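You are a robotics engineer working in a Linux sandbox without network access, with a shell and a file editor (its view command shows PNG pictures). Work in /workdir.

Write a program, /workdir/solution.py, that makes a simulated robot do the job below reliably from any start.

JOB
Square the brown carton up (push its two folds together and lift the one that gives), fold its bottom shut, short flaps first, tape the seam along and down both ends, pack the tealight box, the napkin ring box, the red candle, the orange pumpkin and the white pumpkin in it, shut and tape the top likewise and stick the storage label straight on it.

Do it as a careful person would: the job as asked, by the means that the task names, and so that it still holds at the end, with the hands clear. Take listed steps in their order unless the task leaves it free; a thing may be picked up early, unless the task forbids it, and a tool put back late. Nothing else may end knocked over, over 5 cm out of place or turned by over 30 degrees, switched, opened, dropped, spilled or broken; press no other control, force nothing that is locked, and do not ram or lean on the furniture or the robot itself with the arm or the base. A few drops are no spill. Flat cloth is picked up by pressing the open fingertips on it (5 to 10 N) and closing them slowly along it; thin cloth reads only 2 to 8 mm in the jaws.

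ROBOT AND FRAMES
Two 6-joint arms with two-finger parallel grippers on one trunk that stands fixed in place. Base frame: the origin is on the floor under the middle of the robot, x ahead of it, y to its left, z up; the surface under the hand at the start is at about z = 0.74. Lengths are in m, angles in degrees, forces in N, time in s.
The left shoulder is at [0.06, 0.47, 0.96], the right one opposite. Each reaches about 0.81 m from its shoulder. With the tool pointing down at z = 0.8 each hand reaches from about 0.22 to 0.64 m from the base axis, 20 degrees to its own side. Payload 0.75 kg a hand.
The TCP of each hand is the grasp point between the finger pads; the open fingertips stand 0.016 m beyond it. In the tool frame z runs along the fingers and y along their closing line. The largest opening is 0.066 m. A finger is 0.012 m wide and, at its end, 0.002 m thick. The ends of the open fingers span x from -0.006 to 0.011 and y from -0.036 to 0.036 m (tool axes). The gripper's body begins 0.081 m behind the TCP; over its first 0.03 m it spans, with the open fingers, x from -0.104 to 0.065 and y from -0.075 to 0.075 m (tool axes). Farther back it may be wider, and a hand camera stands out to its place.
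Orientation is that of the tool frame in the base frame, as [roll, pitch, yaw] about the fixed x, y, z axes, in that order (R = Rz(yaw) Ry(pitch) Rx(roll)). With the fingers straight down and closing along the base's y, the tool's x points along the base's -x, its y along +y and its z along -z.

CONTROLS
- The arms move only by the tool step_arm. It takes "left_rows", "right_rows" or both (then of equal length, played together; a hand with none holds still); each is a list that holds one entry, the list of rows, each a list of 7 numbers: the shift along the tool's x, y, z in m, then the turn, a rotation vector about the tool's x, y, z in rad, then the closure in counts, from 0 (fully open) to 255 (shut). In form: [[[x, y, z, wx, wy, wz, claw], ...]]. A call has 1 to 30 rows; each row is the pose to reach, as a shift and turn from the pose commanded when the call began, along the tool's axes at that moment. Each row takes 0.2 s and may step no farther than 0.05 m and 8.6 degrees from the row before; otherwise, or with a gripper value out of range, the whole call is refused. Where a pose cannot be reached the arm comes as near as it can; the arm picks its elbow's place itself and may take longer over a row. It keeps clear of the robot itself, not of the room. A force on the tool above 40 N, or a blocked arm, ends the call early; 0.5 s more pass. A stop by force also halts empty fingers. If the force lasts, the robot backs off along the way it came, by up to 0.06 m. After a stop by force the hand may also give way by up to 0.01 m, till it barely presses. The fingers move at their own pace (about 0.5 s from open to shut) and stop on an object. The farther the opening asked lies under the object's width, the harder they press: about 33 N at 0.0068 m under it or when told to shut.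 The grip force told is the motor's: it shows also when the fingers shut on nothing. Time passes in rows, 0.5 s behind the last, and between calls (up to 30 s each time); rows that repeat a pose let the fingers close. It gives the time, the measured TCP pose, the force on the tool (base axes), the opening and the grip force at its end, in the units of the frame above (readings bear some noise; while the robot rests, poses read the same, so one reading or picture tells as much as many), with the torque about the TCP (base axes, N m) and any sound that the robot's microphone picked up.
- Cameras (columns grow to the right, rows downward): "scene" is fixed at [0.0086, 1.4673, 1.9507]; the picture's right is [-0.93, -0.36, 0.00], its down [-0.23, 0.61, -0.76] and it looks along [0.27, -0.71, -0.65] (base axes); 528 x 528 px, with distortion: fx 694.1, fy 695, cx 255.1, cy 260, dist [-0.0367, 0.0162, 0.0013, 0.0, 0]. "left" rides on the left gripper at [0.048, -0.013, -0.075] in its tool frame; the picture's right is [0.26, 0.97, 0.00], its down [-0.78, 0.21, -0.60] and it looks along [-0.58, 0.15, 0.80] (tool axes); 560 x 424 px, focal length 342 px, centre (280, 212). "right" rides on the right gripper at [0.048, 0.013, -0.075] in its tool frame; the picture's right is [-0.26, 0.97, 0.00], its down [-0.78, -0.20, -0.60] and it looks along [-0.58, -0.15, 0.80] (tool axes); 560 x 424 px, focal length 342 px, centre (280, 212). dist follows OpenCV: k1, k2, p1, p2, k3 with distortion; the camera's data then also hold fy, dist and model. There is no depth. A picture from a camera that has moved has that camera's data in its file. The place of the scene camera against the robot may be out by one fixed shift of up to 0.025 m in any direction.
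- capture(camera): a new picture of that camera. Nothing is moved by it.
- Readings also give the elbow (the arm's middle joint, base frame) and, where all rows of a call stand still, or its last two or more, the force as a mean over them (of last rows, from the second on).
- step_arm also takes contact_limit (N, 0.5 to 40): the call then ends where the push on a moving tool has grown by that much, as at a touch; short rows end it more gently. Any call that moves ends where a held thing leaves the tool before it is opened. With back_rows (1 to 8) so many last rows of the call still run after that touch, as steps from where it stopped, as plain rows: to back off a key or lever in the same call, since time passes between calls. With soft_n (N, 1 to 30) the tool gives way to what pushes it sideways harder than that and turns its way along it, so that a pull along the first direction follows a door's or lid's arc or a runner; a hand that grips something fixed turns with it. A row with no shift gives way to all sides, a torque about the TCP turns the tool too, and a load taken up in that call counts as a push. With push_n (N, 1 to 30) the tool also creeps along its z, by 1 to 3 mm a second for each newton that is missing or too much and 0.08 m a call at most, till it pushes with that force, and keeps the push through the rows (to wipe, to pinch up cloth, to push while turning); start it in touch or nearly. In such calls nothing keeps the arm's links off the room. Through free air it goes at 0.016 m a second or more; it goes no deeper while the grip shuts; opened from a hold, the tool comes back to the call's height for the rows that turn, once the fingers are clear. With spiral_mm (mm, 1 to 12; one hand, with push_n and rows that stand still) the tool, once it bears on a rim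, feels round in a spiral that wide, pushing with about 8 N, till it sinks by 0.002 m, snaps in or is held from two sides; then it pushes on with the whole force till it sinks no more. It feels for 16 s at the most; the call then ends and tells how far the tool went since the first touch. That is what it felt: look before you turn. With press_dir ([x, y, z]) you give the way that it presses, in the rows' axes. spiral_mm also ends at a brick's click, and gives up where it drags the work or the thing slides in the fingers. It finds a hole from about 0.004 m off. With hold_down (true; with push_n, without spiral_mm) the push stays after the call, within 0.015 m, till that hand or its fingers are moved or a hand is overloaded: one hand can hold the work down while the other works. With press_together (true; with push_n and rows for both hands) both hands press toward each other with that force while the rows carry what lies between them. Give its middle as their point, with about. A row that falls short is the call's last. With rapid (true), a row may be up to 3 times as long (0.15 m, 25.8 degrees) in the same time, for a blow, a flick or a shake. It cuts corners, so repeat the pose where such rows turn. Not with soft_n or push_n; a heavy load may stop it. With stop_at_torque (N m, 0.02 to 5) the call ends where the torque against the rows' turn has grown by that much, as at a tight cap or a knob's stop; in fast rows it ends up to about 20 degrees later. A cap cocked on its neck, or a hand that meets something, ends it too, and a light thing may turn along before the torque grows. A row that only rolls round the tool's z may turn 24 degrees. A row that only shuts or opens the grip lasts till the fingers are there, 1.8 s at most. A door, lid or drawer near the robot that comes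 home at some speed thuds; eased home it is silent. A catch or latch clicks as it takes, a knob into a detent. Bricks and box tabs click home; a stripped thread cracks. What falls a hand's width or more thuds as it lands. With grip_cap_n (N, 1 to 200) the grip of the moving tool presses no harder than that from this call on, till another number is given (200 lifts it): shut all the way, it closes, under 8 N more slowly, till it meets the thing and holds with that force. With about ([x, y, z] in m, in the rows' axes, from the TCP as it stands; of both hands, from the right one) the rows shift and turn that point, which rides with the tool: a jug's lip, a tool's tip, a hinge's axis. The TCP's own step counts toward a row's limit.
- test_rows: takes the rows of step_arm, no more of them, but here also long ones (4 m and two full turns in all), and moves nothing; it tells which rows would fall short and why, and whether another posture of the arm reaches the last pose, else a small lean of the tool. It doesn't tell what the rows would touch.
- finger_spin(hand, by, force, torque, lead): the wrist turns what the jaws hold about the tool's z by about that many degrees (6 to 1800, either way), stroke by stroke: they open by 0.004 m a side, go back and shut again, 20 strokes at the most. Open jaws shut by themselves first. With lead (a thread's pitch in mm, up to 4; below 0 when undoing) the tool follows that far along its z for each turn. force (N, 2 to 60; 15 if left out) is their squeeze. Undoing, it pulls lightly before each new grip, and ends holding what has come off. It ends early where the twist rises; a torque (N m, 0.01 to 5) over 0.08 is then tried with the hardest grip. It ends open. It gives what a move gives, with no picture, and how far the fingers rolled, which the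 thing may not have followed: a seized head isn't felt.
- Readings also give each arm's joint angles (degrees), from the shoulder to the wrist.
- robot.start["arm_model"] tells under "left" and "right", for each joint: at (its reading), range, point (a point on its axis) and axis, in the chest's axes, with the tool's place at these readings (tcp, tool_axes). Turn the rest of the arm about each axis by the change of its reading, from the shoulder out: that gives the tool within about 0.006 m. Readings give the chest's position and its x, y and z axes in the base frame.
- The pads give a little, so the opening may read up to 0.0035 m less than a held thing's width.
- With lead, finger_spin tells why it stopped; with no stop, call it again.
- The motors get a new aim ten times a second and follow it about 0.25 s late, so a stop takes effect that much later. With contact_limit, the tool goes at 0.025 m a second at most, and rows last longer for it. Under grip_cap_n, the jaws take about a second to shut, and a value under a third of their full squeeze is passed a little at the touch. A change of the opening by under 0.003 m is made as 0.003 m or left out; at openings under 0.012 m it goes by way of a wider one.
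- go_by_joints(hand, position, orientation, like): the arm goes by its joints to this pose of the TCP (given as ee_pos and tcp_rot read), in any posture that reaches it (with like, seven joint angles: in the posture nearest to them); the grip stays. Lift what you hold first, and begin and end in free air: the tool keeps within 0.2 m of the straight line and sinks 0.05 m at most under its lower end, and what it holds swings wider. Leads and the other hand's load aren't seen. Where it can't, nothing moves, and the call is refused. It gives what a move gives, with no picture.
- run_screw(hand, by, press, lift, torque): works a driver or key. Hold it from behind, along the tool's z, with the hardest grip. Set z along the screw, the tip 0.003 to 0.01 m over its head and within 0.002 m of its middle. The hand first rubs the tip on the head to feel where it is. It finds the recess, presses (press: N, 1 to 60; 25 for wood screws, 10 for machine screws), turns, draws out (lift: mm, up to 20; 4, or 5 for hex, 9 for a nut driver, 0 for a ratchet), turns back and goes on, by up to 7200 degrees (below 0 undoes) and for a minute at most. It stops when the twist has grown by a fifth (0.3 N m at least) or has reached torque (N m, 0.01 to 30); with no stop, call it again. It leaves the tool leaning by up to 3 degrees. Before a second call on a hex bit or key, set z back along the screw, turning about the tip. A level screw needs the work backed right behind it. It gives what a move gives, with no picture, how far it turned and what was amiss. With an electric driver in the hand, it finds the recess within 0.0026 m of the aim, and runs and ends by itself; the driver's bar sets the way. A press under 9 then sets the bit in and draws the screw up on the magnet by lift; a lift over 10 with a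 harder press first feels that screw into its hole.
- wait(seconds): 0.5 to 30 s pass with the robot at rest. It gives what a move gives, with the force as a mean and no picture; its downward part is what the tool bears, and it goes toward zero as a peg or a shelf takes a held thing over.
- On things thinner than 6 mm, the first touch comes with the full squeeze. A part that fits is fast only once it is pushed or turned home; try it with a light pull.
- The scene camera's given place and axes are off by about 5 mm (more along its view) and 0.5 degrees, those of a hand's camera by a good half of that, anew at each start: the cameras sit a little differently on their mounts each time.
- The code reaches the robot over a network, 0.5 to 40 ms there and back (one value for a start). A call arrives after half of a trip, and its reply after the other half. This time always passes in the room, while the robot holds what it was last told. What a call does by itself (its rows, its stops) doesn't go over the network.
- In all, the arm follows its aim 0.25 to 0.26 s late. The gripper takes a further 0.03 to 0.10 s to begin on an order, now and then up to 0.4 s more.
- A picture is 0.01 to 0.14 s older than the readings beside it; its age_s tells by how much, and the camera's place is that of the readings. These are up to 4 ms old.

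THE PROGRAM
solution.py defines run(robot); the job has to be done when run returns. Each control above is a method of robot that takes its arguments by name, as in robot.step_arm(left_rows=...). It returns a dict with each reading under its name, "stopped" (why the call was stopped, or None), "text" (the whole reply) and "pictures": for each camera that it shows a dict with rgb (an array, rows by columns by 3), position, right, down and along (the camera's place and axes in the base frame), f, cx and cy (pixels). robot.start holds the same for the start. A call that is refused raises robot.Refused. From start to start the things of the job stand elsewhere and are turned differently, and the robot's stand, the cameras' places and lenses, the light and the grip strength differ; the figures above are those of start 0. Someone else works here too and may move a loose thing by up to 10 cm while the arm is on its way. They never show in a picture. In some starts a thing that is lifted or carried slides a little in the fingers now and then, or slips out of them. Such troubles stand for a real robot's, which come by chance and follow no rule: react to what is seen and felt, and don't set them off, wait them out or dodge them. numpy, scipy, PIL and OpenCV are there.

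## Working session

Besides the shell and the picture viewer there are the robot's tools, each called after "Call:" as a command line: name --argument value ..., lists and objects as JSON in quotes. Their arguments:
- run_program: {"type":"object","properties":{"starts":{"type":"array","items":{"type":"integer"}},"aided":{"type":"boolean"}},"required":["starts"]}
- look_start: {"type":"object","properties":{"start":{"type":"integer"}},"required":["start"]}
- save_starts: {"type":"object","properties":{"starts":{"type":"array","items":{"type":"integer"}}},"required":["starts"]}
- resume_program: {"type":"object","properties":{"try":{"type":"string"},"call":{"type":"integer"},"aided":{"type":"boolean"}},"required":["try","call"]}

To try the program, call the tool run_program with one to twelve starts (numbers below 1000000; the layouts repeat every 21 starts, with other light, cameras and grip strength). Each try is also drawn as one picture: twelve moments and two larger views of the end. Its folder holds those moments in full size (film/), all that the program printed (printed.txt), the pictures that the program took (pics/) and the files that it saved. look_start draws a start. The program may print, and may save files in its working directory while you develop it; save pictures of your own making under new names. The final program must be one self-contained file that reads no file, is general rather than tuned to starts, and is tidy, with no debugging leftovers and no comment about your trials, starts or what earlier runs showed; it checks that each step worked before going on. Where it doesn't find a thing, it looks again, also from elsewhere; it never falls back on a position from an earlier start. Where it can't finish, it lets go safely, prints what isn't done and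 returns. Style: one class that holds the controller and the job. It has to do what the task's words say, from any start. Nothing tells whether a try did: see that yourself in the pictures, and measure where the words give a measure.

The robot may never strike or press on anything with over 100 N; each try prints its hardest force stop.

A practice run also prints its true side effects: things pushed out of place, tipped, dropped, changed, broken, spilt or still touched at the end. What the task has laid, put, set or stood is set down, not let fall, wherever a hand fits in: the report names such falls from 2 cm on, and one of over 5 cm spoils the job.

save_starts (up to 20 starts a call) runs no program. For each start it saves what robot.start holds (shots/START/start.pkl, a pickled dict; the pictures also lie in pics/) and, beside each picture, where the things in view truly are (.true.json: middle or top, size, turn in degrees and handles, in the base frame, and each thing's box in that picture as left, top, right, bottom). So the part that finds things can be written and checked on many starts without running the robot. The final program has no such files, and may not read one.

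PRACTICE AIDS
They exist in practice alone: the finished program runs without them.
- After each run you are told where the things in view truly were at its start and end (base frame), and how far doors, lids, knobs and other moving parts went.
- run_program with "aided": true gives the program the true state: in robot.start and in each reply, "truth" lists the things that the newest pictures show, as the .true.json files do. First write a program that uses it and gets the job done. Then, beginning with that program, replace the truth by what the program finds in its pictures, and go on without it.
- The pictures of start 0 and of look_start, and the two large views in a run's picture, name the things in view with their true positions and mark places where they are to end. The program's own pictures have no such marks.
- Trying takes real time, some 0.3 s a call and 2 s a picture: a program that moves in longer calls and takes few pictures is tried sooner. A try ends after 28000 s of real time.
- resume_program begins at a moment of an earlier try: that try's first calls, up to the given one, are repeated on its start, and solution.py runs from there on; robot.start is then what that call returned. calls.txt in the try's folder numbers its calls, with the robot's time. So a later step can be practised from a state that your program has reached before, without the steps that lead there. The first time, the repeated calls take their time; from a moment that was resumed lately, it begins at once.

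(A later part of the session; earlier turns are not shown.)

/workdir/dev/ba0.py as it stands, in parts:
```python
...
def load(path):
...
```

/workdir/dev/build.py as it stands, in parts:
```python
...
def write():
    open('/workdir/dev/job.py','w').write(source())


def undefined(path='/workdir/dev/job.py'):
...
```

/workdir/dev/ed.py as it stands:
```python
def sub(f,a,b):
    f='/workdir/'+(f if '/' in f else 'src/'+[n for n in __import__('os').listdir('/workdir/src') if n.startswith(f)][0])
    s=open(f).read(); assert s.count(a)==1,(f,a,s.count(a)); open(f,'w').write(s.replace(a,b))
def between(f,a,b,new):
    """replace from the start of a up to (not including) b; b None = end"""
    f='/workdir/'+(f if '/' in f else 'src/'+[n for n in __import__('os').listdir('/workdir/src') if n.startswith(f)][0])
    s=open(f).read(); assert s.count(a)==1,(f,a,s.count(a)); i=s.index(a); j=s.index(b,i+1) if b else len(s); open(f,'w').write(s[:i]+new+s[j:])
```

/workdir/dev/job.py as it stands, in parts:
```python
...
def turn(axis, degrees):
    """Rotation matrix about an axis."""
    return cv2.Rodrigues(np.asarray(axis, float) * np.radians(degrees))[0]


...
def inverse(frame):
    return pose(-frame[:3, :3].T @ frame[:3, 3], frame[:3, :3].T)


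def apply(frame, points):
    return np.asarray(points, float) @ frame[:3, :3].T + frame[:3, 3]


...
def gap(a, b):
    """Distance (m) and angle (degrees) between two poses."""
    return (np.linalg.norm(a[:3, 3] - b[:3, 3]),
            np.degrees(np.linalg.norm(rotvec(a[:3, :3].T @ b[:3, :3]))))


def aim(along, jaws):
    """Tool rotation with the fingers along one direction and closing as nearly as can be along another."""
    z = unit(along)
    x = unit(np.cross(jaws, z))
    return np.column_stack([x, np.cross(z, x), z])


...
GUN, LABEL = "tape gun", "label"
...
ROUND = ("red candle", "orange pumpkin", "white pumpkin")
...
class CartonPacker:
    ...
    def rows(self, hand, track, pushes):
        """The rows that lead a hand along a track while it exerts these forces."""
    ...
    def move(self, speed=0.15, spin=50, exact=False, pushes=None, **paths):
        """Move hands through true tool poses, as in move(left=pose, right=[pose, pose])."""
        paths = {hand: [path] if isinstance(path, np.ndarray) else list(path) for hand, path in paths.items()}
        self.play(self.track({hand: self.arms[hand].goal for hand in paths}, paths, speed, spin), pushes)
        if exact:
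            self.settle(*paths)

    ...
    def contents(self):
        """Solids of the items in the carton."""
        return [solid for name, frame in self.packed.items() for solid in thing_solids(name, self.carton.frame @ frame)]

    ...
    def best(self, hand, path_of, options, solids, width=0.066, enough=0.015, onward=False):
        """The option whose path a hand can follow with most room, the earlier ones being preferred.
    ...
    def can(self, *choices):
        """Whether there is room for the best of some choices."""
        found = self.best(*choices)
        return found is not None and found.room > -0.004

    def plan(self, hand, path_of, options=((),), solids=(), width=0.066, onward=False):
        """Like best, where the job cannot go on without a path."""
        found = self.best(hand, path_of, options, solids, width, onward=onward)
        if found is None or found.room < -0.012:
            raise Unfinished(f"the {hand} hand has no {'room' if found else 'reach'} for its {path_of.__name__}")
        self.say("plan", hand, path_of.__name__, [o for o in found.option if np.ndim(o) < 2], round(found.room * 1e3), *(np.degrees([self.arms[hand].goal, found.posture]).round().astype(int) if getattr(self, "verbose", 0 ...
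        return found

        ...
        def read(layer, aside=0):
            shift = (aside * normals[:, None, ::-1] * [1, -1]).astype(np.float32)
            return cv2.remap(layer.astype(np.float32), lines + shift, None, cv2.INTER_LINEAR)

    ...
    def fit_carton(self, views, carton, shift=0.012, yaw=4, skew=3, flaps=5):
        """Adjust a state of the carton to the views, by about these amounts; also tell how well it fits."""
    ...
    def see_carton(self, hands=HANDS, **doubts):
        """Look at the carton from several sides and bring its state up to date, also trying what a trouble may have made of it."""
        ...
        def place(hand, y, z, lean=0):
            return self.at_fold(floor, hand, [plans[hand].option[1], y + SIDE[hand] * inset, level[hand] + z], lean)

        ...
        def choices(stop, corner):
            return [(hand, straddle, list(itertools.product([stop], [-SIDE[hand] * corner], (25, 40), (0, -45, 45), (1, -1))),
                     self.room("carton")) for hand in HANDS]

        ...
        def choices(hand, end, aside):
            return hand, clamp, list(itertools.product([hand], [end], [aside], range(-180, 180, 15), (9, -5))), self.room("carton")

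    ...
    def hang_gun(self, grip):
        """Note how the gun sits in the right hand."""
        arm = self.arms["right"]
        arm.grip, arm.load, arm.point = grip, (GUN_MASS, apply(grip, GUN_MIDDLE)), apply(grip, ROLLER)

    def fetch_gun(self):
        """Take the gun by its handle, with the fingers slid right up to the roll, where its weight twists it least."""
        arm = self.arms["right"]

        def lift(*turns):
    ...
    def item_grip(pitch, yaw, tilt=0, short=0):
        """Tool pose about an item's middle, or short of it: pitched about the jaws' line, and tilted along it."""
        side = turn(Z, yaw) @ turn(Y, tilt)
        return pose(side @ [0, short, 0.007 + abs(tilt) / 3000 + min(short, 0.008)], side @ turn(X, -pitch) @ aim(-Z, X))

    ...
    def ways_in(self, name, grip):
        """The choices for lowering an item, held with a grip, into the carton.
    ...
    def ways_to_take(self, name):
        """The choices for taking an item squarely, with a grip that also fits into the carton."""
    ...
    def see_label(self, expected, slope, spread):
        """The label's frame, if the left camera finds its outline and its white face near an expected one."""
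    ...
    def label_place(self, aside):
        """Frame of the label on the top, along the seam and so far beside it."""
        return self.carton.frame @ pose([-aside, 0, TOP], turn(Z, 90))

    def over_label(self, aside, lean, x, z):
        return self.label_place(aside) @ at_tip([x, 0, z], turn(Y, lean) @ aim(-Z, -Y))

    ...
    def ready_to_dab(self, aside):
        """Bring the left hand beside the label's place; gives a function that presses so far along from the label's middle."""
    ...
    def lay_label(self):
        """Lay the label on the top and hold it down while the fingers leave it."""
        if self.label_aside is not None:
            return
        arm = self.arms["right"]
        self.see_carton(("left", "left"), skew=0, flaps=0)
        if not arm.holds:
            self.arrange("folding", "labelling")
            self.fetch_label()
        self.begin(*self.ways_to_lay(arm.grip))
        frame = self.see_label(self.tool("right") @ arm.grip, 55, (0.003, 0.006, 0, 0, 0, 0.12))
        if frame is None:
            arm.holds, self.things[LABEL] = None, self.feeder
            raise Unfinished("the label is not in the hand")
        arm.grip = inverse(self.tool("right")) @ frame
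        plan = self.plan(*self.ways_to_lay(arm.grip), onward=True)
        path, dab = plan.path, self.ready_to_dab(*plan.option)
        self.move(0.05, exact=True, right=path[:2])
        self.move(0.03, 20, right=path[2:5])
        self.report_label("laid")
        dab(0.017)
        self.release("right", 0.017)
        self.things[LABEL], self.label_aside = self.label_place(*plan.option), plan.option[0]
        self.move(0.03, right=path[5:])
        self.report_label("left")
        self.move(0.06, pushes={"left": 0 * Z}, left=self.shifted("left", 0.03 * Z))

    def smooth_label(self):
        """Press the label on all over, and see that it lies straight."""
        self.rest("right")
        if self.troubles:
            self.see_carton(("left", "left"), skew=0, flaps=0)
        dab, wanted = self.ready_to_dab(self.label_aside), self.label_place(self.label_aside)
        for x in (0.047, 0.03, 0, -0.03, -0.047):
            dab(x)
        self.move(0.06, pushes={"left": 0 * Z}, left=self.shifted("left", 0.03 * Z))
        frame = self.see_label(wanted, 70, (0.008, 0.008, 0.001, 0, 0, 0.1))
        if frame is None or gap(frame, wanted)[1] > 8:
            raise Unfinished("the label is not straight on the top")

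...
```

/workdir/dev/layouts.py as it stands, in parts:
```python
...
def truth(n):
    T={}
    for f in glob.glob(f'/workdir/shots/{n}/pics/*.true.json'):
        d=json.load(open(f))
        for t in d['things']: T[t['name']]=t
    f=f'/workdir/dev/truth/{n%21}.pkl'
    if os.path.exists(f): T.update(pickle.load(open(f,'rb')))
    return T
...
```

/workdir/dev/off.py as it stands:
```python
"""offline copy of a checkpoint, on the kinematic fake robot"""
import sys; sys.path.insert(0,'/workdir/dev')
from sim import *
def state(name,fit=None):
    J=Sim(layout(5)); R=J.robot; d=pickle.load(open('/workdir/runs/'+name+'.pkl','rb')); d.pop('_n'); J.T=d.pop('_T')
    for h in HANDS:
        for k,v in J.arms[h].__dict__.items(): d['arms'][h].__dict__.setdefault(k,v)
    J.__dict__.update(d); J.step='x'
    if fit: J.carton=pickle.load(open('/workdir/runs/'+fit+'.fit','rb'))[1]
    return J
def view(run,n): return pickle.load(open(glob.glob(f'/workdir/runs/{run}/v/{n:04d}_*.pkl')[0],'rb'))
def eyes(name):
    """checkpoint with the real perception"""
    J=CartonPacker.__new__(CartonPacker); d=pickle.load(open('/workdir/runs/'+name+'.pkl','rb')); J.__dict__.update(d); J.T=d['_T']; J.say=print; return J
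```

```bash
cd /workdir; awk -F'[[ ]' '$2>=520 && $2<=692' runs/128_start110/log.txt | cut -c1-190 | grep -v "plan \|MARK" | head -70; cat src/60_pack.py
```

```text
[522 861s] in ftf=1.1 rw=87.7 C(448 16 797 y-52 t90) |l e1,-1,1 F-1.2,1.5,3 w52.8
[528 870s] carton q0.53 err [ 1.  3. -1.] y0.5 skew 2.0 [ 1. -0. -0.  0.]
[528 870s]  ftf=1.1 rw=87.7 C(448 16 797 y-52 t90)
[528 870s] see orange pumpkin m0.87 q0.78 [ 2.  4. -1.] y-40
[529 872s] STEP pack_white
[529 872s] work place 0.385 -0.025 36.0 0.0025 p
[529 872s] gain packing 0.0067
[533 885s] see white pumpkin m0.82 q0.56 [-0.  3. -2.] y29
[537 895s] see white pumpkin m0.00 q0.38 [-2.  1. -2.] y29
[539 900s] grasp white pumpkin 0.0525 9.3
[541] !! step_arm stopped in row 1 (left hand): the held thing left the tool; the commanded pose is now the measured one []
[543 906s] TROUBLE 1 pack_white a move fell short: stopped in row 1 (left hand): the held thing left the tool; the commanded pose is now the measured one @ pack:2428 put_in:2433 begin:872 tr
[554 928s] carton q0.54 err [ 1.  4. -0.] y0.9 skew 2.0 [ 3.  0.  0. -1.]
[554 928s]  ftf=1.1 rw=87.7 C(448 16 797 y-52 t90)
[554 928s] see white pumpkin m0.20 q0.13 [  25. -456.    5.] y27
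[554 928s] see white pumpkin m0.52 q0.26 [  12. -438.    5.] y27
[557 935s] see white pumpkin m0.49 q0.34 [ 1.  3. -2.] y27
[559 938s] work place 0.385 -0.025 36.0 0.0025 p
[559 938s] gain packing 0.0067
[563 947s] see white pumpkin m0.59 q0.46 [-2.  4.  1.] y27
[568 958s] see white pumpkin m0.00 q0.44 [-3.  3.  1.] y27
[570 962s] grasp white pumpkin 0.0518 9.1
[571] !! step_arm stopped in row 4 (left hand): the held thing left the tool; the commanded pose is now the measured one []
[573 966s] TROUBLE 2 pack_white a move fell short: stopped in row 4 (left hand): the held thing left the tool; the commanded pose is now the measured one @ pack:2424 move:634 play:585
[584 983s] carton q0.53 err [1. 4. 0.] y1.0 skew 2.0 [ 2.  0.  0. -1.]
[584 983s]  ftf=1.1 rw=87.7 C(448 16 797 y-52 t90)
[584 983s] see white pumpkin m0.49 q0.21 [   1. -496.    1.] y13
[584 983s] see white pumpkin m0.53 q0.28 [  -7. -484.    1.] y13
[587 990s] see white pumpkin m0.67 q0.35 [ 4. -3. -7.] y13
[590 994s] see white pumpkin m0.65 q0.37 [ 1.  0. -2.] y13
[592 997s] work place 0.385 -0.025 36.0 0.0025 p
[592 997s] gain packing 0.0067
[596 1007s] see white pumpkin m0.53 q0.26 [ 2. -6. -7.] y13
[598 1015s] see white pumpkin m0.00 q0.21 [-6. -2. -7.] y13
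[601 1018s] see white pumpkin m0.57 q0.28 [ 3. -5. -7.] y13
[604 1027s] see white pumpkin m0.00 q0.20 [-1. -3. -7.] y13
[606 1032s] grasp white pumpkin 0.0507 9.0
[610 1044s] check ('right',) q0.64 [-1.  3. -1.]
[612 1047s] in ftf=1.1 rw=87.7 C(448 16 797 y-52 t90) |l e0,1,-1 F1.1,-2.5,-3 w50.7
[614 1049s] in ftf=1.1 rw=87.7 C(448 16 797 y-52 t90) |l e1,-1,1 F-0.2,0.1,1 w50.7
[618 1052s] in ftf=1.1 rw=87.7 C(448 16 797 y-52 t90) |l e0,1,0 F0.1,0.1,-4 w50.7
[624 1061s] carton q0.54 err [ 2.  3. -0.] y0.4 skew 2.0 [1. 0. 0. 1.]
[624 1061s]  ftf=1.1 rw=87.7 C(448 16 797 y-52 t90)
[624 1061s] see white pumpkin m0.80 q0.38 [ -6.  -9. -40.] y-31
[625 1063s] STEP fold_short_flaps2
[631 1069s] carton q0.57 err [2. 5. 1.] y0.3 skew 2.4 [ 2.  0. -0. -0.]
[631 1069s]  ftf=1.1 rw=87.7 C(448 16 797 y-52 t90)
[631 1069s] work place 0.38 -0.055 35.0 0.0024 ft
[631 1069s] gain folding 0.0012
[637 1083s] check ('left', 'right') q0.71 [-2. -4. -2.]
[641 1086s] short -0 ftf=1.1 rw=87.7 C(448 16 797 y-52 t90) |l e-1,0,0 F-6.4,10.4,2 w63.7 |r e0,0,0 F-0.3,-0.1,-0 w65.6
[642 1087s] short 20 ftf=1.1 ltf=16.2 rtf=14.7 rw=87.7 C(449 14 797 y-53 t90) |l e0,2,-3 F-5.3,8.2,4 w63.8 |r e3,-6,1 F1.7,-2.6,3 w65.8
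[643 1088s] short 40 ftf=1.1 ltf=38.1 rtf=38.2 rw=87.7 C(449 14 797 y-53 t90) |l e-1,1,-1 F-3.6,5.0,5 w63.7 |r e1,-3,1 F1.8,-2.9,4 w65.6
[644 1090s] short 60 ftf=0.7 ltf=56.9 rtf=57.5 rw=87.7 C(449 14 797 y-53 t90) |l e0,2,0 F0.7,-1.0,1 w63.7 |r e1,-3,2 F1.8,-1.4,6 w65.4
[645 1092s] short 81 ltf=76.5 rtf=80.6 rw=87.7 C(449 14 797 y-53 t90) |l e1,0,3 F0.1,0.1,3 w63.7 |r e-2,1,2 F0.9,0.4,9 w65.4
[646 1092s] short 101 ltf=99.0 rtf=103.2 rw=87.7 C(449 14 797 y-53 t90) |l e1,0,2 F-0.3,0.9,8 w63.7 |r e-4,0,0 F1.3,2.9,11 w65.6
[647 1093s] short 121 ltf=99.2 rtf=126.5 rw=87.7 C(449 14 797 y-53 t90) |l e6,-6,16 F-3.1,6.1,24 w63.7 |r e1,-2,0 F-0.0,2.4,11 w65.8
[655 1112s] carton q0.56 err [2. 4. 1.] y0.1 skew 2.4 [ 1. 60. -1. 80.]
[655 1112s]  ltf=58.9 rtf=76.8 rw=87.7 C(446 17 797 y-53 t90)
[655 1112s] TROUBLE 3 fold_short_flaps2 the short flaps do not stay down @ fold_short_flaps:1743
[668 1131s] carton q0.61 err [1. 5. 1.] y0.2 skew 2.6 [ 1. 60. -0. 78.]
[668 1131s]  ltf=58.9 rtf=76.8 rw=87.7 C(446 17 797 y-53 t90)
[668 1131s] work place 0.38 -0.055 35.0 0.0024 ft
[668 1131s] gain folding 0.0062
[673 1151s] check ('left', 'right') q0.55 [-1. -1. -1.]
[675 1153s] short 60 ltf=58.9 rtf=76.8 rw=87.7 C(446 17 797 y-53 t90) |l e-1,0,0 F-0.2,0.2,1 w63.7 |r e1,0,-2 F-0.2,-0.4,3 w65.8
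[676 1154s] short 70 ltf=67.1 rtf=76.8 rw=87.7 C(446 17 797 y-53 t90) |l e-2,0,1 F0.5,-0.9,1 w63.7 |r e-1,2,-3 F-0.3,-0.4,3 w65.8
[677 1155s] short 80 ltf=79.5 rtf=85.9 rw=87.7 C(446 17 797 y-53 t90) |l e-1,-1,0 F-2.3,3.6,9 w63.7 |r e-1,2,-3 F0.3,0.0,5 w65.8
[678 1156s] short 90 ltf=92.1 rtf=98.5 rw=87.7 C(446 17 797 y-53 t90) |l e-2,0,-1 F-2.2,3.4,11 w63.7 |r e-1,1,-5 F-0.0,0.3,4 w65.8
[679 1156s] short 101 ltf=99.2 rtf=109.7 rw=87.7 C(446 17 797 y-53 t90) |l e-1,-1,2 F-1.7,2.9,13 w63.7 |r e0,0,-5 F-0.2,0.8,7 w65.8

    # ---------------------------------------------------------------- packing

    @staticmethod
    def item_grip(pitch, yaw, tilt=0, short=0):
        """Tool pose about an item's middle, or short of it: pitched about the jaws' line, and tilted along it."""
        side = turn(Z, yaw) @ turn(Y, tilt)
        return pose(side @ [0, short, 0.007 + abs(tilt) / 3000 + min(short, 0.008)], side @ turn(X, -pitch) @ aim(-Z, X))

    def inside(self, frame):
        """Whether a thing lies within the carton's walls."""
        return (np.abs(apply(inverse(self.carton.frame), frame[:3, 3])) < (*HALF, CREASE[0])).all()

    def ways_in(self, name, grip):
        """The choices for lowering an item, held with a grip, into the carton.

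        The hand leans across the carton, so that its rail stays in the middle while its fingers reach one of two rows.
        """
        points, half = apply(grip, SHAPES[name][0][1]), SHAPES[name][0][1].max(0)
        outline = [point * [1, 1, 0] for point in block_points(-half, half) if name not in ROUND or np.hypot(*point[:2]) < half[0] + 0.001]
        packed = self.contents()
        walls = [block(frame, -half, half + 0.2 * X) for frame, half in carton_solids(self.carton)[:8]]

        def held(row, pitch):
            return turn(Y, -23 * row) @ turn(X, -pitch) @ aim(-Z, X)

        def lower(level, row, y, pitch):
            rotation = held(row, pitch)
            bottom = FLOOR + 0.002 + level - CREASE[0] - (points @ rotation.T)[:, 2].min()
            return [self.carton.frame @ pose([0.035 * row, along, z], turned) for along, z, turned in (
                (min(y, 0), 0.19, held(row, 35)), (y, 0.1, rotation), (y, bottom + 0.02, rotation), (y, bottom, rotation))]

        def is_free(level, row, y):
            return clearance(apply(self.carton.frame @ pose([0.045 * row, y, level - 0.026], turn(Z, 90)), outline), packed) > -0.004

        def choices(places):
            free = [(level, row, y) for level, row, y in places if is_free(level, row, y) and not (level and is_free(0, row, y))]
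            return self.packer, lower, [(*place, pitch) for place in free for pitch in (0, 10, 20, 25, 30, -6)
                                        if (held(place[1], pitch) @ grip[:3, 2])[2] > (0.86 if name in ROUND else 0.91)], packed + walls, 0.056

        usual = choices([(0, 1, y) for y in (0.06, 0, -0.054, -0.062)] if name in ROUND else [(0, -1, y) for y in (0.048, -0.05)])
        if usual[2] and (self.packer == "left" or self.can(*usual)):
            return usual
        beside, on_top = (choices(itertools.product([level], (-1, 1), np.arange(-0.07, 0.061, 0.01))) for level in (0, 0.04))
        return beside if not packed or self.can(*beside) else on_top

    def ways_to_take(self, name):
        """The choices for taking an item squarely, with a grip that also fits into the carton."""
        def take(*angles):
            grip = self.things[name] @ self.item_grip(*angles)
            return [grip @ pose(-0.06 * Z), grip, pose(0.06 * Z) @ grip]

        plans = {pitch: self.best(*self.ways_in(name, inverse(self.item_grip(pitch, 90)))) for pitch in (0, 10, 20, 30, 40)}
        most = max(plan.room if plan else -1 for plan in plans.values())
        if most < -0.012:
            raise Unfinished(f"no free place for the {name} is within reach")
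        pitches = [pitch for pitch, plan in plans.items() if plan and plan.room > min(most, 0) - 0.003]
        yaws = range(0, 360, 20) if name in ROUND else (90, -90)
        return self.packer, take, list(itertools.product(pitches, yaws)), self.room("table", name)

    def take_item(self, name, ways):
        """Grip an item in one of the ways that ways(name) gives, and tell the rest of that path."""
        hand = self.packer
        self.arms[hand].claw, self.arms[hand].point = OPEN, TIP * Z
        path = self.come_to(hand, name, lambda: self.begin(*ways(name))).path
        self.move(0.06, exact=True, **{hand: path[1]})
        self.grasp(hand, name, 11)
        return path[2:]

    def ways_to_shift(self, name):
        """The choices for moving an item to a free spot near the packing arm.

        A box that can only be gripped askew is not lifted, but turned on the table to point more toward that arm.
        An item that only the fingertips reach is drawn nearer.
        """
        hand, start, solids = self.packer, self.things[name], self.room("table", name)
        spots = [np.array([x, -SIDE[hand] * y, start[2, 3]])
                 for x in np.arange(self.table_edge + 0.07, 0.64, 0.03) for y in np.arange(0.17, 0.55, 0.03)]
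        spots = [spot for spot in spots if np.linalg.norm(spot - SHOULDER[hand]) < 0.61 and clearance(spot[None], solids, 0.1) > 0.06]
        spots.sort(key=lambda spot: abs(np.linalg.norm(spot - start[:3, 3]) - 0.08))
        home = (SHOULDER[hand] - start[:3, 3]) * [1, 1, 0]
        nearer = max((start[:3, 3] + 0.045 * turn(Z, bearing) @ unit(home) for bearing in (0, 25, -25, 50, -50)),
                     key=lambda spot: clearance(spot[None], solids))

        def shift(angles, spot=start[:3, 3], lift=0.001, yaw=0):
            grip = start @ self.item_grip(*angles)
            end = pose(spot, turn(Z, yaw)) @ pose(-start[:3, 3]) @ grip
            return [grip @ pose(-0.06 * Z), grip, pose(lift * Z) @ grip, pose(lift * Z) @ end, end]

        def askew(angles):
            return np.hypot(angles[1] % 180 - 90, angles[2]) * (name not in ROUND)

        def turned(angles, share):
            along, across, _ = home @ start[:3, :3] @ turn(Z, angles[1] + 90)
            return angles, nearer if np.linalg.norm(home) > 0.67 else start[:3, 3], 0.001, share * np.degrees(np.arctan(across / along))

        grips = itertools.product((0, 20, 30, 40), range(0, 360, 10), (0,) if name in ROUND else (0, 12, -12, 22, -22, 26, -26))
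        grips = sorted((grip for grip in grips if askew(grip) < 40), key=askew)
        square = self.best(hand, shift, [(grip,) for grip in grips if askew(grip) < 13], solids)
        if square and square.room > -0.008:
            return hand, shift, [(*square.option, spot, lift) for lift in (0.048, 0.002) for spot in spots[:10]], solids
        turning = hand, shift, [turned(grip, share) for shares in ((0.85, 0.5), (0.2,)) for grip in grips for share in shares], solids
        if self.best(*turning):
            return turning
        far = itertools.product((0.004, 0.012, 0.018, 0.024 if name in ROUND else 0.04), (50, 60), range(0, 360, 10))
        return hand, shift, [((pitch, yaw, 0, short), nearer) for short, pitch, yaw in far if askew((pitch, yaw, 0)) < 35], solids

    def shift_item(self, name):
        hand = self.packer
        self.move(0.08, exact=True, **{hand: self.take_item(name, self.ways_to_shift)})
        self.release(hand)
        self.move(**{hand: self.goal(hand) @ pose(-0.06 * Z)})

    def clear_way(self):
        """Bring items aside that the standing carton would cut off from the left hand."""
        if self.arms["left"].holds:
            self.set_down("left")
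        for name in 5 * ITEMS:
            way = np.linspace(SHOULDER["left"][:2], self.things[name][:2, 3])
            if np.linalg.norm(way - WORK_PLACE, axis=1).min() < 0.16:
                self.shift_item(name)

    def look_inside(self, name, near, within):
        """Look down into the open carton, bring its place up to date and tell whether an item shows in it, if only in the shade."""
        view = self.view_of("left", apply(self.carton.frame, -0.04 * Z), 0, 80, 0.36)
        carton, quality = self.fit_carton([view], self.carton, 0.005, 2, 0, 2)
        self.report_carton(carton, quality, [view])
        if quality < FAIR_FIT or gap(carton.frame, self.carton.frame)[0] > 0.004:
            self.see_carton(("left", "left"), skew=0)
        return any(self.recognise(name, [picture], near, within) and self.inside(self.things[name])
                   for picture in (view, altered(view, rgb=cv2.convertScaleAbs(view.rgb, alpha=2.2), tints=None)))

    def watch_carton(self, hand):
        """Station a hand where it has the carton in view and is out of the other one's way."""
        self.aim_camera(hand, self.carton.frame[:3, 3] + 0.06 * Z, 10, 45, 0.46)

    def pack(self, name):
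        """Take an item from the table, with the hand on its side, and set it down in a free place in the carton."""
        arm = self.arms[self.packer]
        if arm.holds and (self.troubles > 1 or not self.can(*self.ways_in(name, arm.grip))):
            self.set_down(self.packer)
        if not arm.holds:
            if self.troubles:
                if self.look_inside(name, self.carton.frame, 0.14):
                    return self.note_packed(name)
                self.locate(self.packer, name)
                self.rest(*HANDS)
            self.packer = "left" if self.things[name][1, 3] > 0.02 else "right"
            self.arrange("packing")
            self.watch_carton(OTHER[self.packer])
            for _ in range(5):
                if self.can(*self.ways_to_take(name)):
                    break
                self.shift_item(name)
            self.move(0.08, **{self.packer: self.take_item(name, self.ways_to_take)})
        else:
            self.see_carton([OTHER[self.packer]] * 2, skew=0)
            self.watch_carton(OTHER[self.packer])
        self.put_in(self.packer, name)

    def put_in(self, hand, name):
        """Set the item that a hand holds down in the carton."""
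        arm = self.arms[hand]
        plan = self.begin(*self.ways_in(name, arm.grip))
        path, row = plan.path, plan.option[1]
        self.check_carton(OTHER[hand])
        for tool in path[1:]:
            self.settle(hand)
            self.move(0.07, 30, **{hand: tool})
            self.st("in", hand[0])
            if self.tool(hand)[2, 3] > tool[2, 3] + 0.012:
                raise Unfinished(f"the {name} does not go down into the carton")
        if arm.width < ITEM_WIDTH[0]:
            raise Unfinished(f"the {name} is no longer in the hand")
        self.release(hand, min(arm.width + 0.013, 0.064))
        self.things[name] = pose(0.008 * row * self.carton.frame[:3, 0]) @ self.things[name]
        self.move(0.08, 30, **{hand: path[-2::-1]})
        if hand == "right":
            self.rest(hand)
        self.look_inside(name, self.things[name], 0.025)
        self.note_packed(name)

    def note_packed(self, name):
        self.packed[name] = inverse(self.carton.frame) @ self.things.pop(name)
```

```bash
cd /workdir/runs/128_start110/v; ls | grep "left.jpg\|right.jpg" | awk -F_ '$1>525 && $1<640' | tr '\n' ' '
```

```text
0528_left.jpg 0533_left.jpg 0537_left.jpg 0554_left.jpg 0557_left.jpg 0563_left.jpg 0568_left.jpg 0584_left.jpg 0587_left.jpg 0590_left.jpg 0596_left.jpg 0598_left.jpg 0601_left.jpg 0604_left.jpg 0610_right.jpg 0624_left.jpg 0628_left.jpg 0631_right.jpg 0636_left.jpg 0637_right.jpg 
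```

```bash
cd /workdir/runs/128_start110/v; python3 -c "
import cv2,numpy as np
I=[cv2.convertScaleAbs(cv2.imread(f),alpha=1.3) for f in ('0528_left.jpg','0537_left.jpg','0624_left.jpg')]
cv2.imwrite('/tmp/p110.jpg',np.hstack(I))"; grep "plan left lower\|see .* \(box\|candle\|pumpkin\)" ../log.txt | awk -F'[[ ]' '$2>=430 && $2<=530 || ($2>600 && $2<630)' | cut -c1-120; cd /workdir/dev; cat > _m.py <<'EOF'
from off import *
for run in sorted(glob.glob('/workdir/runs/1[12][4893]_start*/pack_white.pkl')):
    d=pickle.load(open(run,'rb')); B=d['carton'].frame; T=d['_T']
    print(run.split('/')[-2],*['%s %s|%s'%(n[:3],(d['packed'][n][:3,3]*1e3).round().astype(int),(apply(inverse(B),T[n]['centre'])*1e3).round().astype(int)[:2]) for n in ROUND])
EOF
python3 _m.py | tr -s ' '
```

```text
[433 721s] see tealight box m0.59 q0.69 [-1.  2. -0.] y3
[438 728s] see napkin ring box m0.83 q0.60 [-1.  4. -1.] y1
[441 731s] see napkin ring box m0.00 q0.01 [ 71. -80.  -1.] y-0
[444 735s] see napkin ring box m0.87 q0.73 [-4.  3. -1.] y0
[447 738s] see napkin ring box m0.87 q0.74 [-3.  3. -1.] y0
[450 742s] see napkin ring box m0.00 q0.90 [-2.  3. -1.] y0
[456 751s] plan left lower [0, -1, -0.05, 25] 1
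[468 776s] see napkin ring box m0.83 q0.64 [ 1.  2. -3.] y-1
[473 784s] see red candle m0.92 q0.78 [-0.  5. -2.] y31
[477 789s] see red candle m0.00 q0.51 [ 0.  4. -2.] y31
[481 796s] plan left lower [0, 1, 0, 20] -1
[496 822s] see red candle m0.99 q0.72 [-1.  4.  2.] y24
[501 829s] see orange pumpkin m0.86 q0.67 [-1.  3. -3.] y-39
[506 835s] see orange pumpkin m0.00 q0.57 [-1.  3. -3.] y-39
[512 843s] plan left lower [0, 1, -0.054, 25] -3
[528 870s] see orange pumpkin m0.87 q0.78 [ 2.  4. -1.] y-40
[601 1018s] see white pumpkin m0.57 q0.28 [ 3. -5. -7.] y13
[604 1027s] see white pumpkin m0.00 q0.20 [-1. -3. -7.] y13
[607 1033s] plan left lower [0.04, -1, np.float64(0.020000000000000018), 0] 7
[624 1061s] see white pumpkin m0.80 q0.38 [ -6.  -9. -40.] y-31
114_start65 red [ 41 4 -33]|[34 2] ora [ 51 63 -30]|[44 61] whi [ 48 -66 -31]|[ 39 -66]
114_start72 red [ 45 1 -36]|[47 0] ora [ 55 64 -30]|[54 64] whi [ 50 -67 -29]|[ 52 -69]
114_start73 red [ 49 -1 -34]|[51 -8] ora [ 56 -62 -31]|[ 57 -68] whi [ 54 63 -29]|[56 56]
114_start74 red [ 43 -1 -32]|[42 -1] ora [ 43 62 -31]|[48 73] whi [ 53 -69 -26]|[ 51 -70]
114_start75 red [ 45 1 -34]|[46 3] ora [ 45 61 -30]|[46 65] whi [ 47 -61 -25]|[ 48 -60]
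114_start76 red [ 45 -2 -32]|[44 -3] ora [ 47 62 -32]|[47 64] whi [ 47 -60 -31]|[ 45 -58]
114_start77 red [ 45 12 -32]|[48 15] ora [ 48 61 -31]|[50 67] whi [ 51 -62 -28]|[ 53 -60]
114_start78 red [ 45 12 -32]|[39 19] ora [ 52 65 -30]|[45 72] whi [ 49 -64 -30]|[ 43 -56]
114_start79 red [ 46 1 -34]|[50 3] ora [ 53 66 -30]|[58 67] whi [ 53 -65 -31]|[ 59 -61]
114_start80 red [ 43 2 -34]|[42 -1] ora [ 57 -55 -30]|[ 56 -56] whi [ 52 66 -26]|[51 63]
119_start91 red [ 44 -3 -34]|[45 -1] ora [ 47 63 -31]|[48 67] whi [ 47 -63 -31]|[ 47 -59]
119_start92 red [ 41 66 -31]|[41 66] ora [ 54 -10 -29]|[ 55 -11] whi [ 49 -82 -28]|[ 49 -83]
119_start93 red [ 48 -6 -36]|[48 -8] ora [ 46 59 -31]|[49 62] whi [ 53 -65 -29]|[ 53 -67]
119_start94 red [ 45 -3 -33]|[ 48 -11] ora [ 54 -62 -26]|[ 56 -70] whi [ 50 62 -27]|[52 55]
119_start95 red [ 45 -4 -33]|[43 -4] ora [ 47 59 -31]|[47 65] whi [ 53 -73 -31]|[ 51 -71]
119_start96 red [ 43 -3 -32]|[46 3] ora [ 47 -52 -31]|[ 48 -49] whi [ 44 62 -31]|[45 65]
119_start97 red [ 44 -1 -31]|[44 -3] ora [ 50 65 -31]|[47 62] whi [ 52 -68 -32]|[ 53 -67]
119_start98 red [ 46 11 -31]|[48 14] ora [ 56 63 -31]|[55 67] whi [ 55 -64 -31]|[ 56 -60]
119_start99 red [ 42 1 -31]|[35 7] ora [ 50 65 -29]|[42 71] whi [ 49 -73 -35]|[ 43 -62]
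123_start121 red [ 49 9 -31]|[52 11] ora [ 50 66 -31]|[51 69] whi [ 45 -66 -31]|[ 50 -60]
128_start110 red [ 47 14 -31]|[45 11] ora [ 50 -65 -29]|[ 46 -68] whi [-54 26 -29]|[-44 30]
128_start111 red [ 43 -2 -34]|[43 -3] ora [ 51 63 -29]|[50 64] whi [ 53 -66 -35]|[ 54 -60]
128_start112 red [ 43 63 -31]|[43 66] ora [ 53 -7 -30]|[53 -5] whi [ 50 -77 -28]|[ 51 -75]
128_start113 red [ 45 -3 -35]|[42 -4] ora [ 46 62 -31]|[46 61] whi [ 48 -61 -29]|[ 47 -61]
128_start114 red [ 45 -3 -35]|[46 -4] ora [ 44 61 -29]|[50 64] whi [ 50 -67 -28]|[ 50 -69]
128_start115 red [ 49 -7 -33]|[ 51 -12] ora [ 51 -59 -29]|[ 51 -64] whi [ 58 66 -30]|[59 60]
128_start116 red [ 46 -1 -33]|[44 0] ora [ 49 66 -31]|[46 66] whi [ 49 -64 -31]|[ 47 -64]
128_start117 red [ 45 -4 -31]|[48 -2] ora [ 50 -55 -29]|[ 51 -53] whi [ 48 65 -29]|[49 65]
128_start118 red [ 44 -3 -32]|[42 -5] ora [ 46 62 -32]|[46 64] whi [ 50 -67 -31]|[ 49 -67]
128_start119 red [ 43 10 -34]|[45 13] ora [ 48 60 -30]|[49 67] whi [ 55 -67 -27]|[ 58 -65]
```

View /tmp/p110.jpg

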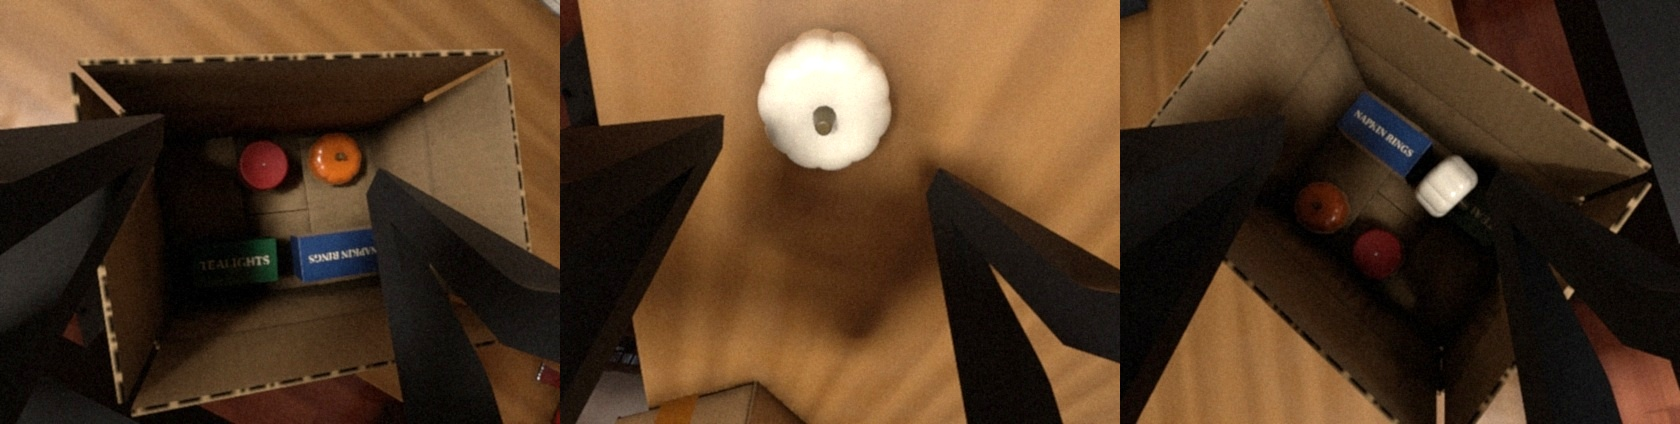

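```bash
cd /workdir/dev; cat > _m.py <<'EOF'
from off import *
J=state('128_start110/pack_orange'); name='white pumpkin'
for gp in (0,10,20,30,40):
    grip=inverse(J.item_grip(gp,90)); hand,lower,opts,solids,w=J.ways_in(name,grip)
    o=[]
    for y in (0.06,0.066,0.072,0.08,-0.07,-0.08,-0.09):
        op=[(0,1,y,p) for p in (0,10,20,25,30,-6,-12) if ((turn(Y,-23)@turn(X,-p)@aim(-Z,X))@grip[:3,2])[2]>0.86]
        b=J.best(hand,lower,op,solids[len(J.contents()):],w) if op else None
        o.append('%.3f:%s'%(y,(b.option[3],round(b.room*1e3)) if b else None))
    print(gp,*o)
EOF
python3 _m.py; cd ..; grep -h "plan left lower" runs/1[12][4893]_start*/log.txt | sed 's/.*lower //' | sort | uniq -c | sort -k3,4 | tr -s ' ' | tr '\n' ';'; echo; awk -F'[[ ]' '$2>=950 && $2<=1053' runs/128_start111/log.txt | cut -c1-170 | grep -v MARK | head -40; grep -n "def recognise" -A75 dev/job.py | cut -d- -f2-
```

```text
0 0.060:(-6, 2) 0.066:(-12, 1) 0.072:(-12, -2) 0.080:(-12, -10) -0.070:None -0.080:None -0.090:None
10 0.060:(-6, 2) 0.066:(-6, -4) 0.072:(-6, -10) 0.080:(-6, -18) -0.070:(30, -6) -0.080:(30, -15) -0.090:None
20 0.060:(0, -6) 0.066:(0, -12) 0.072:(0, -18) 0.080:(0, -26) -0.070:(30, -7) -0.080:(30, -15) -0.090:None
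30 0.060:(10, -22) 0.066:(10, -28) 0.072:(10, -34) 0.080:(10, -41) -0.070:(30, -7) -0.080:(30, -15) -0.090:None
40 0.060:(20, -36) 0.066:(20, -41) 0.072:(20, -43) 0.080:(20, -43) -0.070:(30, -7) -0.080:(30, -15) -0.090:None
 1 [0, -1, -0.05, 25] -1; 2 [0, -1, -0.05, 25] 0; 27 [0, -1, -0.05, 25] 1; 1 [0, -1, 0.048, -6] 0; 1 [0, -1, 0.048, -6] 2; 1 [0, -1, 0.048, 0] 2; 2 [0, -1, 0.048, -6] 4; 3 [0, -1, 0.048, -6] 3; 3 [0, -1, 0.048, -6] 5; 5 [0, -1, 0.048, 0] 4; 5 [0, -1, 0.048, 0] 5; 9 [0, -1, 0.048, -6] 6; 2 [0.04, -1, np.float64(0.020000000000000018), 0] 7; 2 [0, 1, -0.054, 25] -4; 4 [0, 1, -0.054, 25] -3; 7 [0, 1, -0.054, 25] -2; 14 [0, 1, -0.054, 25] -1; 1 [0, 1, -0.062, 30] -3; 1 [0, 1, -0.062, 30] -5; 1 [0, 1, -0.062, 30] -6; 1 [0, 1, 0, 0] 3; 1 [0, 1, 0, 10] 1; 1 [0, 1, 0, 10] 5; 1 [0, 1, 0, 20] -1; 2 [0, 1, 0, 10] 2; 4 [0, 1, 0, 10] 4; 10 [0, 1, 0, 10] 3; 1 [0, 1, 0.004, 10] 4; 1 [0, 1, 0.004, 10] 5; 3 [0, 1, 0.004, 10] 2; 5 [0, 1, 0.004, 10] 3; 1 [0, 1, 0.06, -6] 3; 5 [0, 1, 0.06, -6] -1; 5 [0, 1, 0.06, -6] 0; 7 [0, 1, 0.06, -6] 2; 11 [0, 1, 0.06, -6] 1;
[951 1579s] nip 0.0028
[953 1582s] grasp label 0.0012 20.6
[954 1586s] plan right lay [-0.044] 39
[958 1595s] label white 0.93 q0.75 [14. -4.  2.] tilt 35 y1 fit [13. -2.  1.] [0.1 0.1 1.1]
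[958 1595s] plan right lay [-0.044] 39
[958 1595s] plan left sweep [43] 50
[963 1602s] check ('left',) q0.66 [-1.  0.  0.]
[966 1606s] label laid q0.00 [  8. -45.  14.] tilt 0 y-1
[969 1610s] TROUBLE 2 lay_label a move fell short: stopped in row 4 (right hand): the held thing left the tool; the commanded pose is now the measured one @ lay_label:255
[985 1639s] carton q0.47 err [ 0. -1.  1.] y0.0 skew 2.2 [88. 90. 89. 90.]
[985 1639s]  btf=90.3 ftf=90.3 rtf=90.0 rw=87.8 C(343 -150 797 y115 t90)
[985 1639s] plan right lay [-0.044] 42
[989 1648s] label white 0.33 q0.22 [ 43.  -1. -77.] tilt 0 y-0 fit [-2. -4. -0.] [-0.   0.1  1.4]
[992 1651s] label white 0.43 q0.15 [ 43.  -1. -78.] tilt 0 y-0 fit [ 9. 14. -1.] [-0.   0.1 -5.6]
[992 1651s] TROUBLE 3 lay_label the label is not in the hand @ lay_label:2545
[1012 1681s] carton q0.47 err [-0. -1. -1.] y-0.0 skew 2.2 [88. 90. 89. 90.]
[1012 1681s]  btf=90.3 ftf=90.3 rtf=90.0 rw=87.8 C(343 -150 797 y115 t90)
[1012 1681s] work place 0.385 -0.04 36.0 0.0017 fl
[1012 1681s] gain folding 0.012
[1012 1681s] plan left straddle [array([1., 1.]), 25, 0, 1] 50
[1013 1685s] plan right straddle [array([-1., -1.]), 25, 0, 1] 40
[1019 1690s] check ('left', 'right') q0.59 [-2.  1. -3.]
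[1021 1694s] carry btf=90.3 ftf=90.3 ltf=90.0 rtf=90.0 rw=87.8 C(345 -151 797 y115 t90) |l e2,0,2 F0.9,5.6,-4 w66.0 |r e2,-1,1 F-0.8,-5.8,-9 w66.0
[1022 1695s] carry btf=90.3 ftf=90.3 ltf=90.0 rtf=90.0 rw=87.8 C(331 -124 797 y121 t90) |l e-1,-2,1 F1.4,3.5,-7 w66.0 |r e3,-2,1 F-0.5,-6.8,1 w66.0
[1025 1700s] down btf=90.3 ftf=90.3 ltf=90.0 rtf=90.0 rw=87.8 C(318 -94 797 y127 t90) |l e-2,1,1 F0.8,-1.2,2 w65.6 |r e2,1,-1 F0.4,0.6,-2 w66.0
[1031 1707s] carton q0.51 err [ 0. -1. -2.] y-0.2 skew 2.5 [84. 90. 84. 89.]
[1031 1707s]  btf=90.3 ftf=90.3 ltf=90.0 rtf=90.0 rw=87.8 C(318 -94 797 y127 t90)
[1034 1712s] see label m0.42 q0.40 [ 278. -309.  -39.] y-36
[1034 1712s] plan right peel [0, 56] -5
[1036 1716s] see label m0.00 q0.28 [ 278. -308.  -39.] y-35
[1040 1727s] nip 0.01
[1042 1729s] grasp label 0.0 16.5
[1043 1733s] plan right lay [-0.044] 39
[1048 1747s] label white 0.31 q0.22 [ 40.   1. -75.] tilt 0 y-1 fit [-1. 12.  0.] [ 0.   0.1 -4.4]
[1051 1750s] label white 0.33 q0.13 [ 40.   1. -75.] tilt 0 y-1 fit [-4.  8.  0.] [ 0.   0.1 -0.9]
[1051 1750s] TROUBLE 4 lay_label the label is not in the hand @ lay_label:2545
1236:    def recognise(self, name, views, near=None, within=0.13):
        """Note where a thing lies, if the views show it clearly."""
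        fits, stray = [], name == GUN and self.gun_out
        for lie in GUN_LIES if stray else [pose(REST_HEIGHT[name] * Z)]:
            frame, match = self.spot(name, views, lie, near, within)
            frame = pose(FLOOR * self.inside(frame) * Z) @ frame
            if lie[2, 2] < 1:
                frame = self.fit_thing(name, views, frame, (0.011, 0.011, 0.001, 0.06, 0.06, 0.12), lie)[0]
            frame, quality = self.fit_thing(name, views, frame, lie=lie)
            self.report_thing(name, frame, match, quality)
            doubtful = self.inside(frame) or (stray and self.troubles < 3)
            if match > LEAST_MATCH.get(name, 0.4) and quality > (0.35 if doubtful else 0.25):
                fits.append((match ** 2 * quality, frame))
            if match > 1.45 and quality > 0.6:
                break
        if fits:
            self.things[name] = max(fits, key=lambda fit: fit[0])[1]
        return bool(fits)

    def locate(self, hand, name):
        """Look for a thing where it was last seen, then from other sides, then all over the table."""
        views, (within, far) = [], (0.4, 0.42) if name == GUN and self.gun_out else (0.13, 0.3)
        for where in ((0, 62, far), (35, 55, max(far, 0.38)), (-35, 55, max(far, 0.38))) if name in self.things else ():
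            last = self.things[name]
            target = apply(last, 0.085 * X * (name == GUN))
            if self.facing(hand, target, *where) is None:
                views.append(self.view_of(OTHER[hand], target, *where))
                self.rest(OTHER[hand])
            else:
                views.append(self.view_of(hand, target, *where))
            if self.recognise(name, views, last, within) and (len(views) > 1 or gap(self.things[name], last)[0] < 0.04):
                return
        for side in (hand, OTHER[hand]):
            self.rest(OTHER[side])
            views += [self.view_of(side, np.array([x, -SIDE[side] * y, TABLE]), 0, 62, 0.4) for x, y in SEARCH_SPOTS]
            self.rest(side)
            if self.recognise(name, views):
                return
        raise Unfinished(f"the {name} is not to be seen")

    def come_to(self, hand, name, approach):
        """Find a thing and approach it, again if it has moved meanwhile; gives the plan that approach() made."""
        quality = 0
        for _ in range(4):
            if quality < GOOD_FIT:
                self.locate(hand, name)
            plan = approach()
            self.settle(hand)
            view, last = self.look(hand), self.things[name]
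            frame, quality = self.fit_thing(name, [view], last)
            ray = (frame - view.frame)[:3, 3]
            frame[:3, 3] += ray * (last - frame)[2, 3] / ray[2]
            self.report_thing(name, frame, 0, quality)
            if quality > 0.18 and gap(frame, last)[0] < 0.008:
                return plan
            self.things[name] = frame
        raise Unfinished(f"the {name} does not stay where it is seen")

    def grasp(self, hand, name, force):
        """Shut a hand on a thing."""
        arm, widths = self.arms[hand], HELD_WIDTH.get(name, ITEM_WIDTH)
        self.claw(6, force, **{hand: SHUT})
        self.say("grasp", name, arm.width, self.reply[f"{hand}_finger_force"])
        if not widths[0] < arm.width < widths[1]:
            self.claw(**{hand: OPEN})
            raise Unfinished(f"the fingers miss the {name}")
        arm.holds, arm.grip = name, inverse(self.tool(hand)) @ self.things.pop(name)

    def release(self, hand, width=0.066):
        """Open a hand, and note where what it held now lies."""
        arm = self.arms[hand]
        self.things[arm.holds] = self.resting(arm.holds, self.tool(hand) @ arm.grip)
        arm.holds, arm.load, arm.point = None, None, TIP * Z
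        self.claw(3, 200, **{hand: closure(width)})

    def set_down(self, hand):
```

```bash
cd /workdir/dev; cat > _e.py <<'EOF'
from ed import *
sub('60','for pitch in (0, 10, 20, 25, 30, -6)\n','for pitch in (0, 10, 20, 25, 30, -12 if place[2] > 0.063 else -6)\n')
sub('60','''        beside, on_top = (choices(itertools.product([level], (-1, 1), np.arange(-0.07, 0.061, 0.01))) for level in (0, 0.04))
        return beside if not packed or self.can(*beside) else on_top
''','''        beside = choices(itertools.product([0], (-1, 1), np.arange(-0.07, 0.071, 0.01)))
        found = self.best(*beside)
        return beside if not packed or (found and found.room > -0.008) else choices([(0.04, -1, 0), (0.04, 1, 0)])
''')
sub('60','''        The hand leans across the carton, so that its rail stays in the middle while its fingers reach one of two rows.
''','''        The hand leans across the carton, so that its rail stays in the middle while its fingers reach one of two rows.
        With no room on the floor, the item goes on top of the others, midway between the short flaps.
''')
sub('60','''        most = max(plan.room if plan else -1 for plan in plans.values())
        if most < -0.012:
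''','''        rooms = {pitch: min(plan.room, -0.011 if plan.option[0] else 0) if plan else -1 for pitch, plan in plans.items()}
        if max(rooms.values()) < -0.012:
''')
sub('60','pitches = [pitch for pitch, plan in plans.items() if plan and plan.room > min(most, 0) - 0.003]','pitches = [pitch for pitch, room in rooms.items() if room > max(rooms.values()) - 0.003]')
sub('70','''        if self.label_aside is not None:
            return
        arm = self.arms["right"]
        self.see_carton(("left", "left"), skew=0, flaps=0)
''','''        arm = self.arms["right"]
        self.see_carton(("left", "left"), skew=0, flaps=0)
        if self.label_aside is not None and (not arm.holds or self.label_lies()):
            arm.holds = None
            return
        self.label_aside = None
''')
sub('70','''        self.move(0.03, 20, right=path[2:5])
''','''        self.label_aside = plan.option[0]
        self.move(0.03, 20, right=path[2:5])
''')
sub('70','self.things[LABEL], self.label_aside = self.label_place(*plan.option), plan.option[0]','self.things[LABEL] = self.label_place(self.label_aside)')
sub('70','dab, wanted = self.ready_to_dab(self.label_aside), self.label_place(self.label_aside)','dab = self.ready_to_dab(self.label_aside)')
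sub('70','''        frame = self.see_label(wanted, 70, (0.008, 0.008, 0.001, 0, 0, 0.1))
        if frame is None or gap(frame, wanted)[1] > 8:
''','''        if not self.label_lies():
''')
sub('70','''    def over_label(''','''    def label_lies(self):
        """Whether the label shows straight in its place on the top."""
        wanted = self.label_place(self.label_aside)
        frame = self.see_label(wanted, 70, (0.008, 0.008, 0.001, 0, 0, 0.1))
        return frame is not None and gap(frame, wanted)[1] < 8

    def over_label(''')
EOF
python3 _e.py; python3 -c "import build; build.write(); print(build.undefined())"; cat > _m.py <<'EOF'
from off import *
J=state('128_start110/pack_orange'); name='white pumpkin'
for gp in (0,10,20,30,40):
    b=J.best(*J.ways_in(name,inverse(J.item_grip(gp,90)))); print(gp,b and (b.option,round(b.room*1e3)))
w=J.ways_to_take(name); print({o[0] for o in w[2]},J.best(*w).option)
for run in sorted(glob.glob('/workdir/runs/1[012][3489]_start*/log.txt')):
    L=open(run).read().split('\n'); r=run.split('/')[-2]
    for i,l in enumerate(L):
        if 'not where it was' in l and "('left',)" in L[i-1]:
            n=int(l[1:].split()[0]); k=l.split('TROUBLE ')[1].split()[0]
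            E=eyes(f'{r}/trouble{k}'); v=view(r,n); o=[]
            for sh,yw in ((0.006,1.5),(0.003,1),(0.0015,0.5)):
                c,q=E.fit_carton([v],E.carton,sh,yw,0,2); o.append('q%.2f d%d'%(q,1e3*gap(c.frame,E.carton.frame)[0]))
            T=v.truth.get('brown carton') or E.T['brown carton']; d=np.array(T['centre'])-E.carton.frame[:3,3]
            print(r,n,l.split()[4],*o,'true',np.abs(d@E.carton.frame[:3,:3]).round(3))
EOF
python3 _m.py
```

```text
([], [])
0 ((0, 1, np.float64(0.07), -12), 0)
10 ((0.04, -1, 0, 10), 5)
20 ((0.04, -1, 0, 10), 5)
30 ((0.04, -1, 0, 10), 5)
40 ((0.04, -1, 0, 20), 3)
{0} (0, 0)
108_start54 820 lay_label q0.54 d25 q0.25 d2 q0.23 d2 true [0.088 0.006 0.001]
108_start54 849 lay_label q0.50 d22 q0.22 d1 q0.21 d1 true [0.089 0.005 0.001]
108_start58 878 lay_label q0.52 d21 q0.21 d3 q0.21 d1 true [0.09  0.005 0.   ]
114_start75 786 lay_label q0.59 d24 q0.33 d12 q0.23 d8 true [0.088 0.008 0.001]
114_start75 809 lay_label q0.36 d16 q0.37 d14 q0.21 d0 true [0.088 0.006 0.002]
114_start79 946 smooth_label q0.38 d14 q0.34 d4 q0.32 d3 true [0.091 0.005 0.001]
114_start79 963 smooth_label q0.40 d15 q0.36 d11 q0.23 d1 true [0.092 0.005 0.001]
123_start121 805 lay_label q0.44 d21 q0.23 d1 q0.25 d1 true [0.09  0.006 0.   ]
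123_start121 827 lay_label q0.24 d8 q0.25 d1 q0.25 d1 true [0.091 0.005 0.   ]
128_start117 767 lay_label q0.48 d16 q0.39 d12 q0.41 d11 true [0.089 0.004 0.003]
128_start117 796 lay_label q0.46 d15 q0.42 d12 q0.43 d9 true [0.088 0.004 0.003]
```

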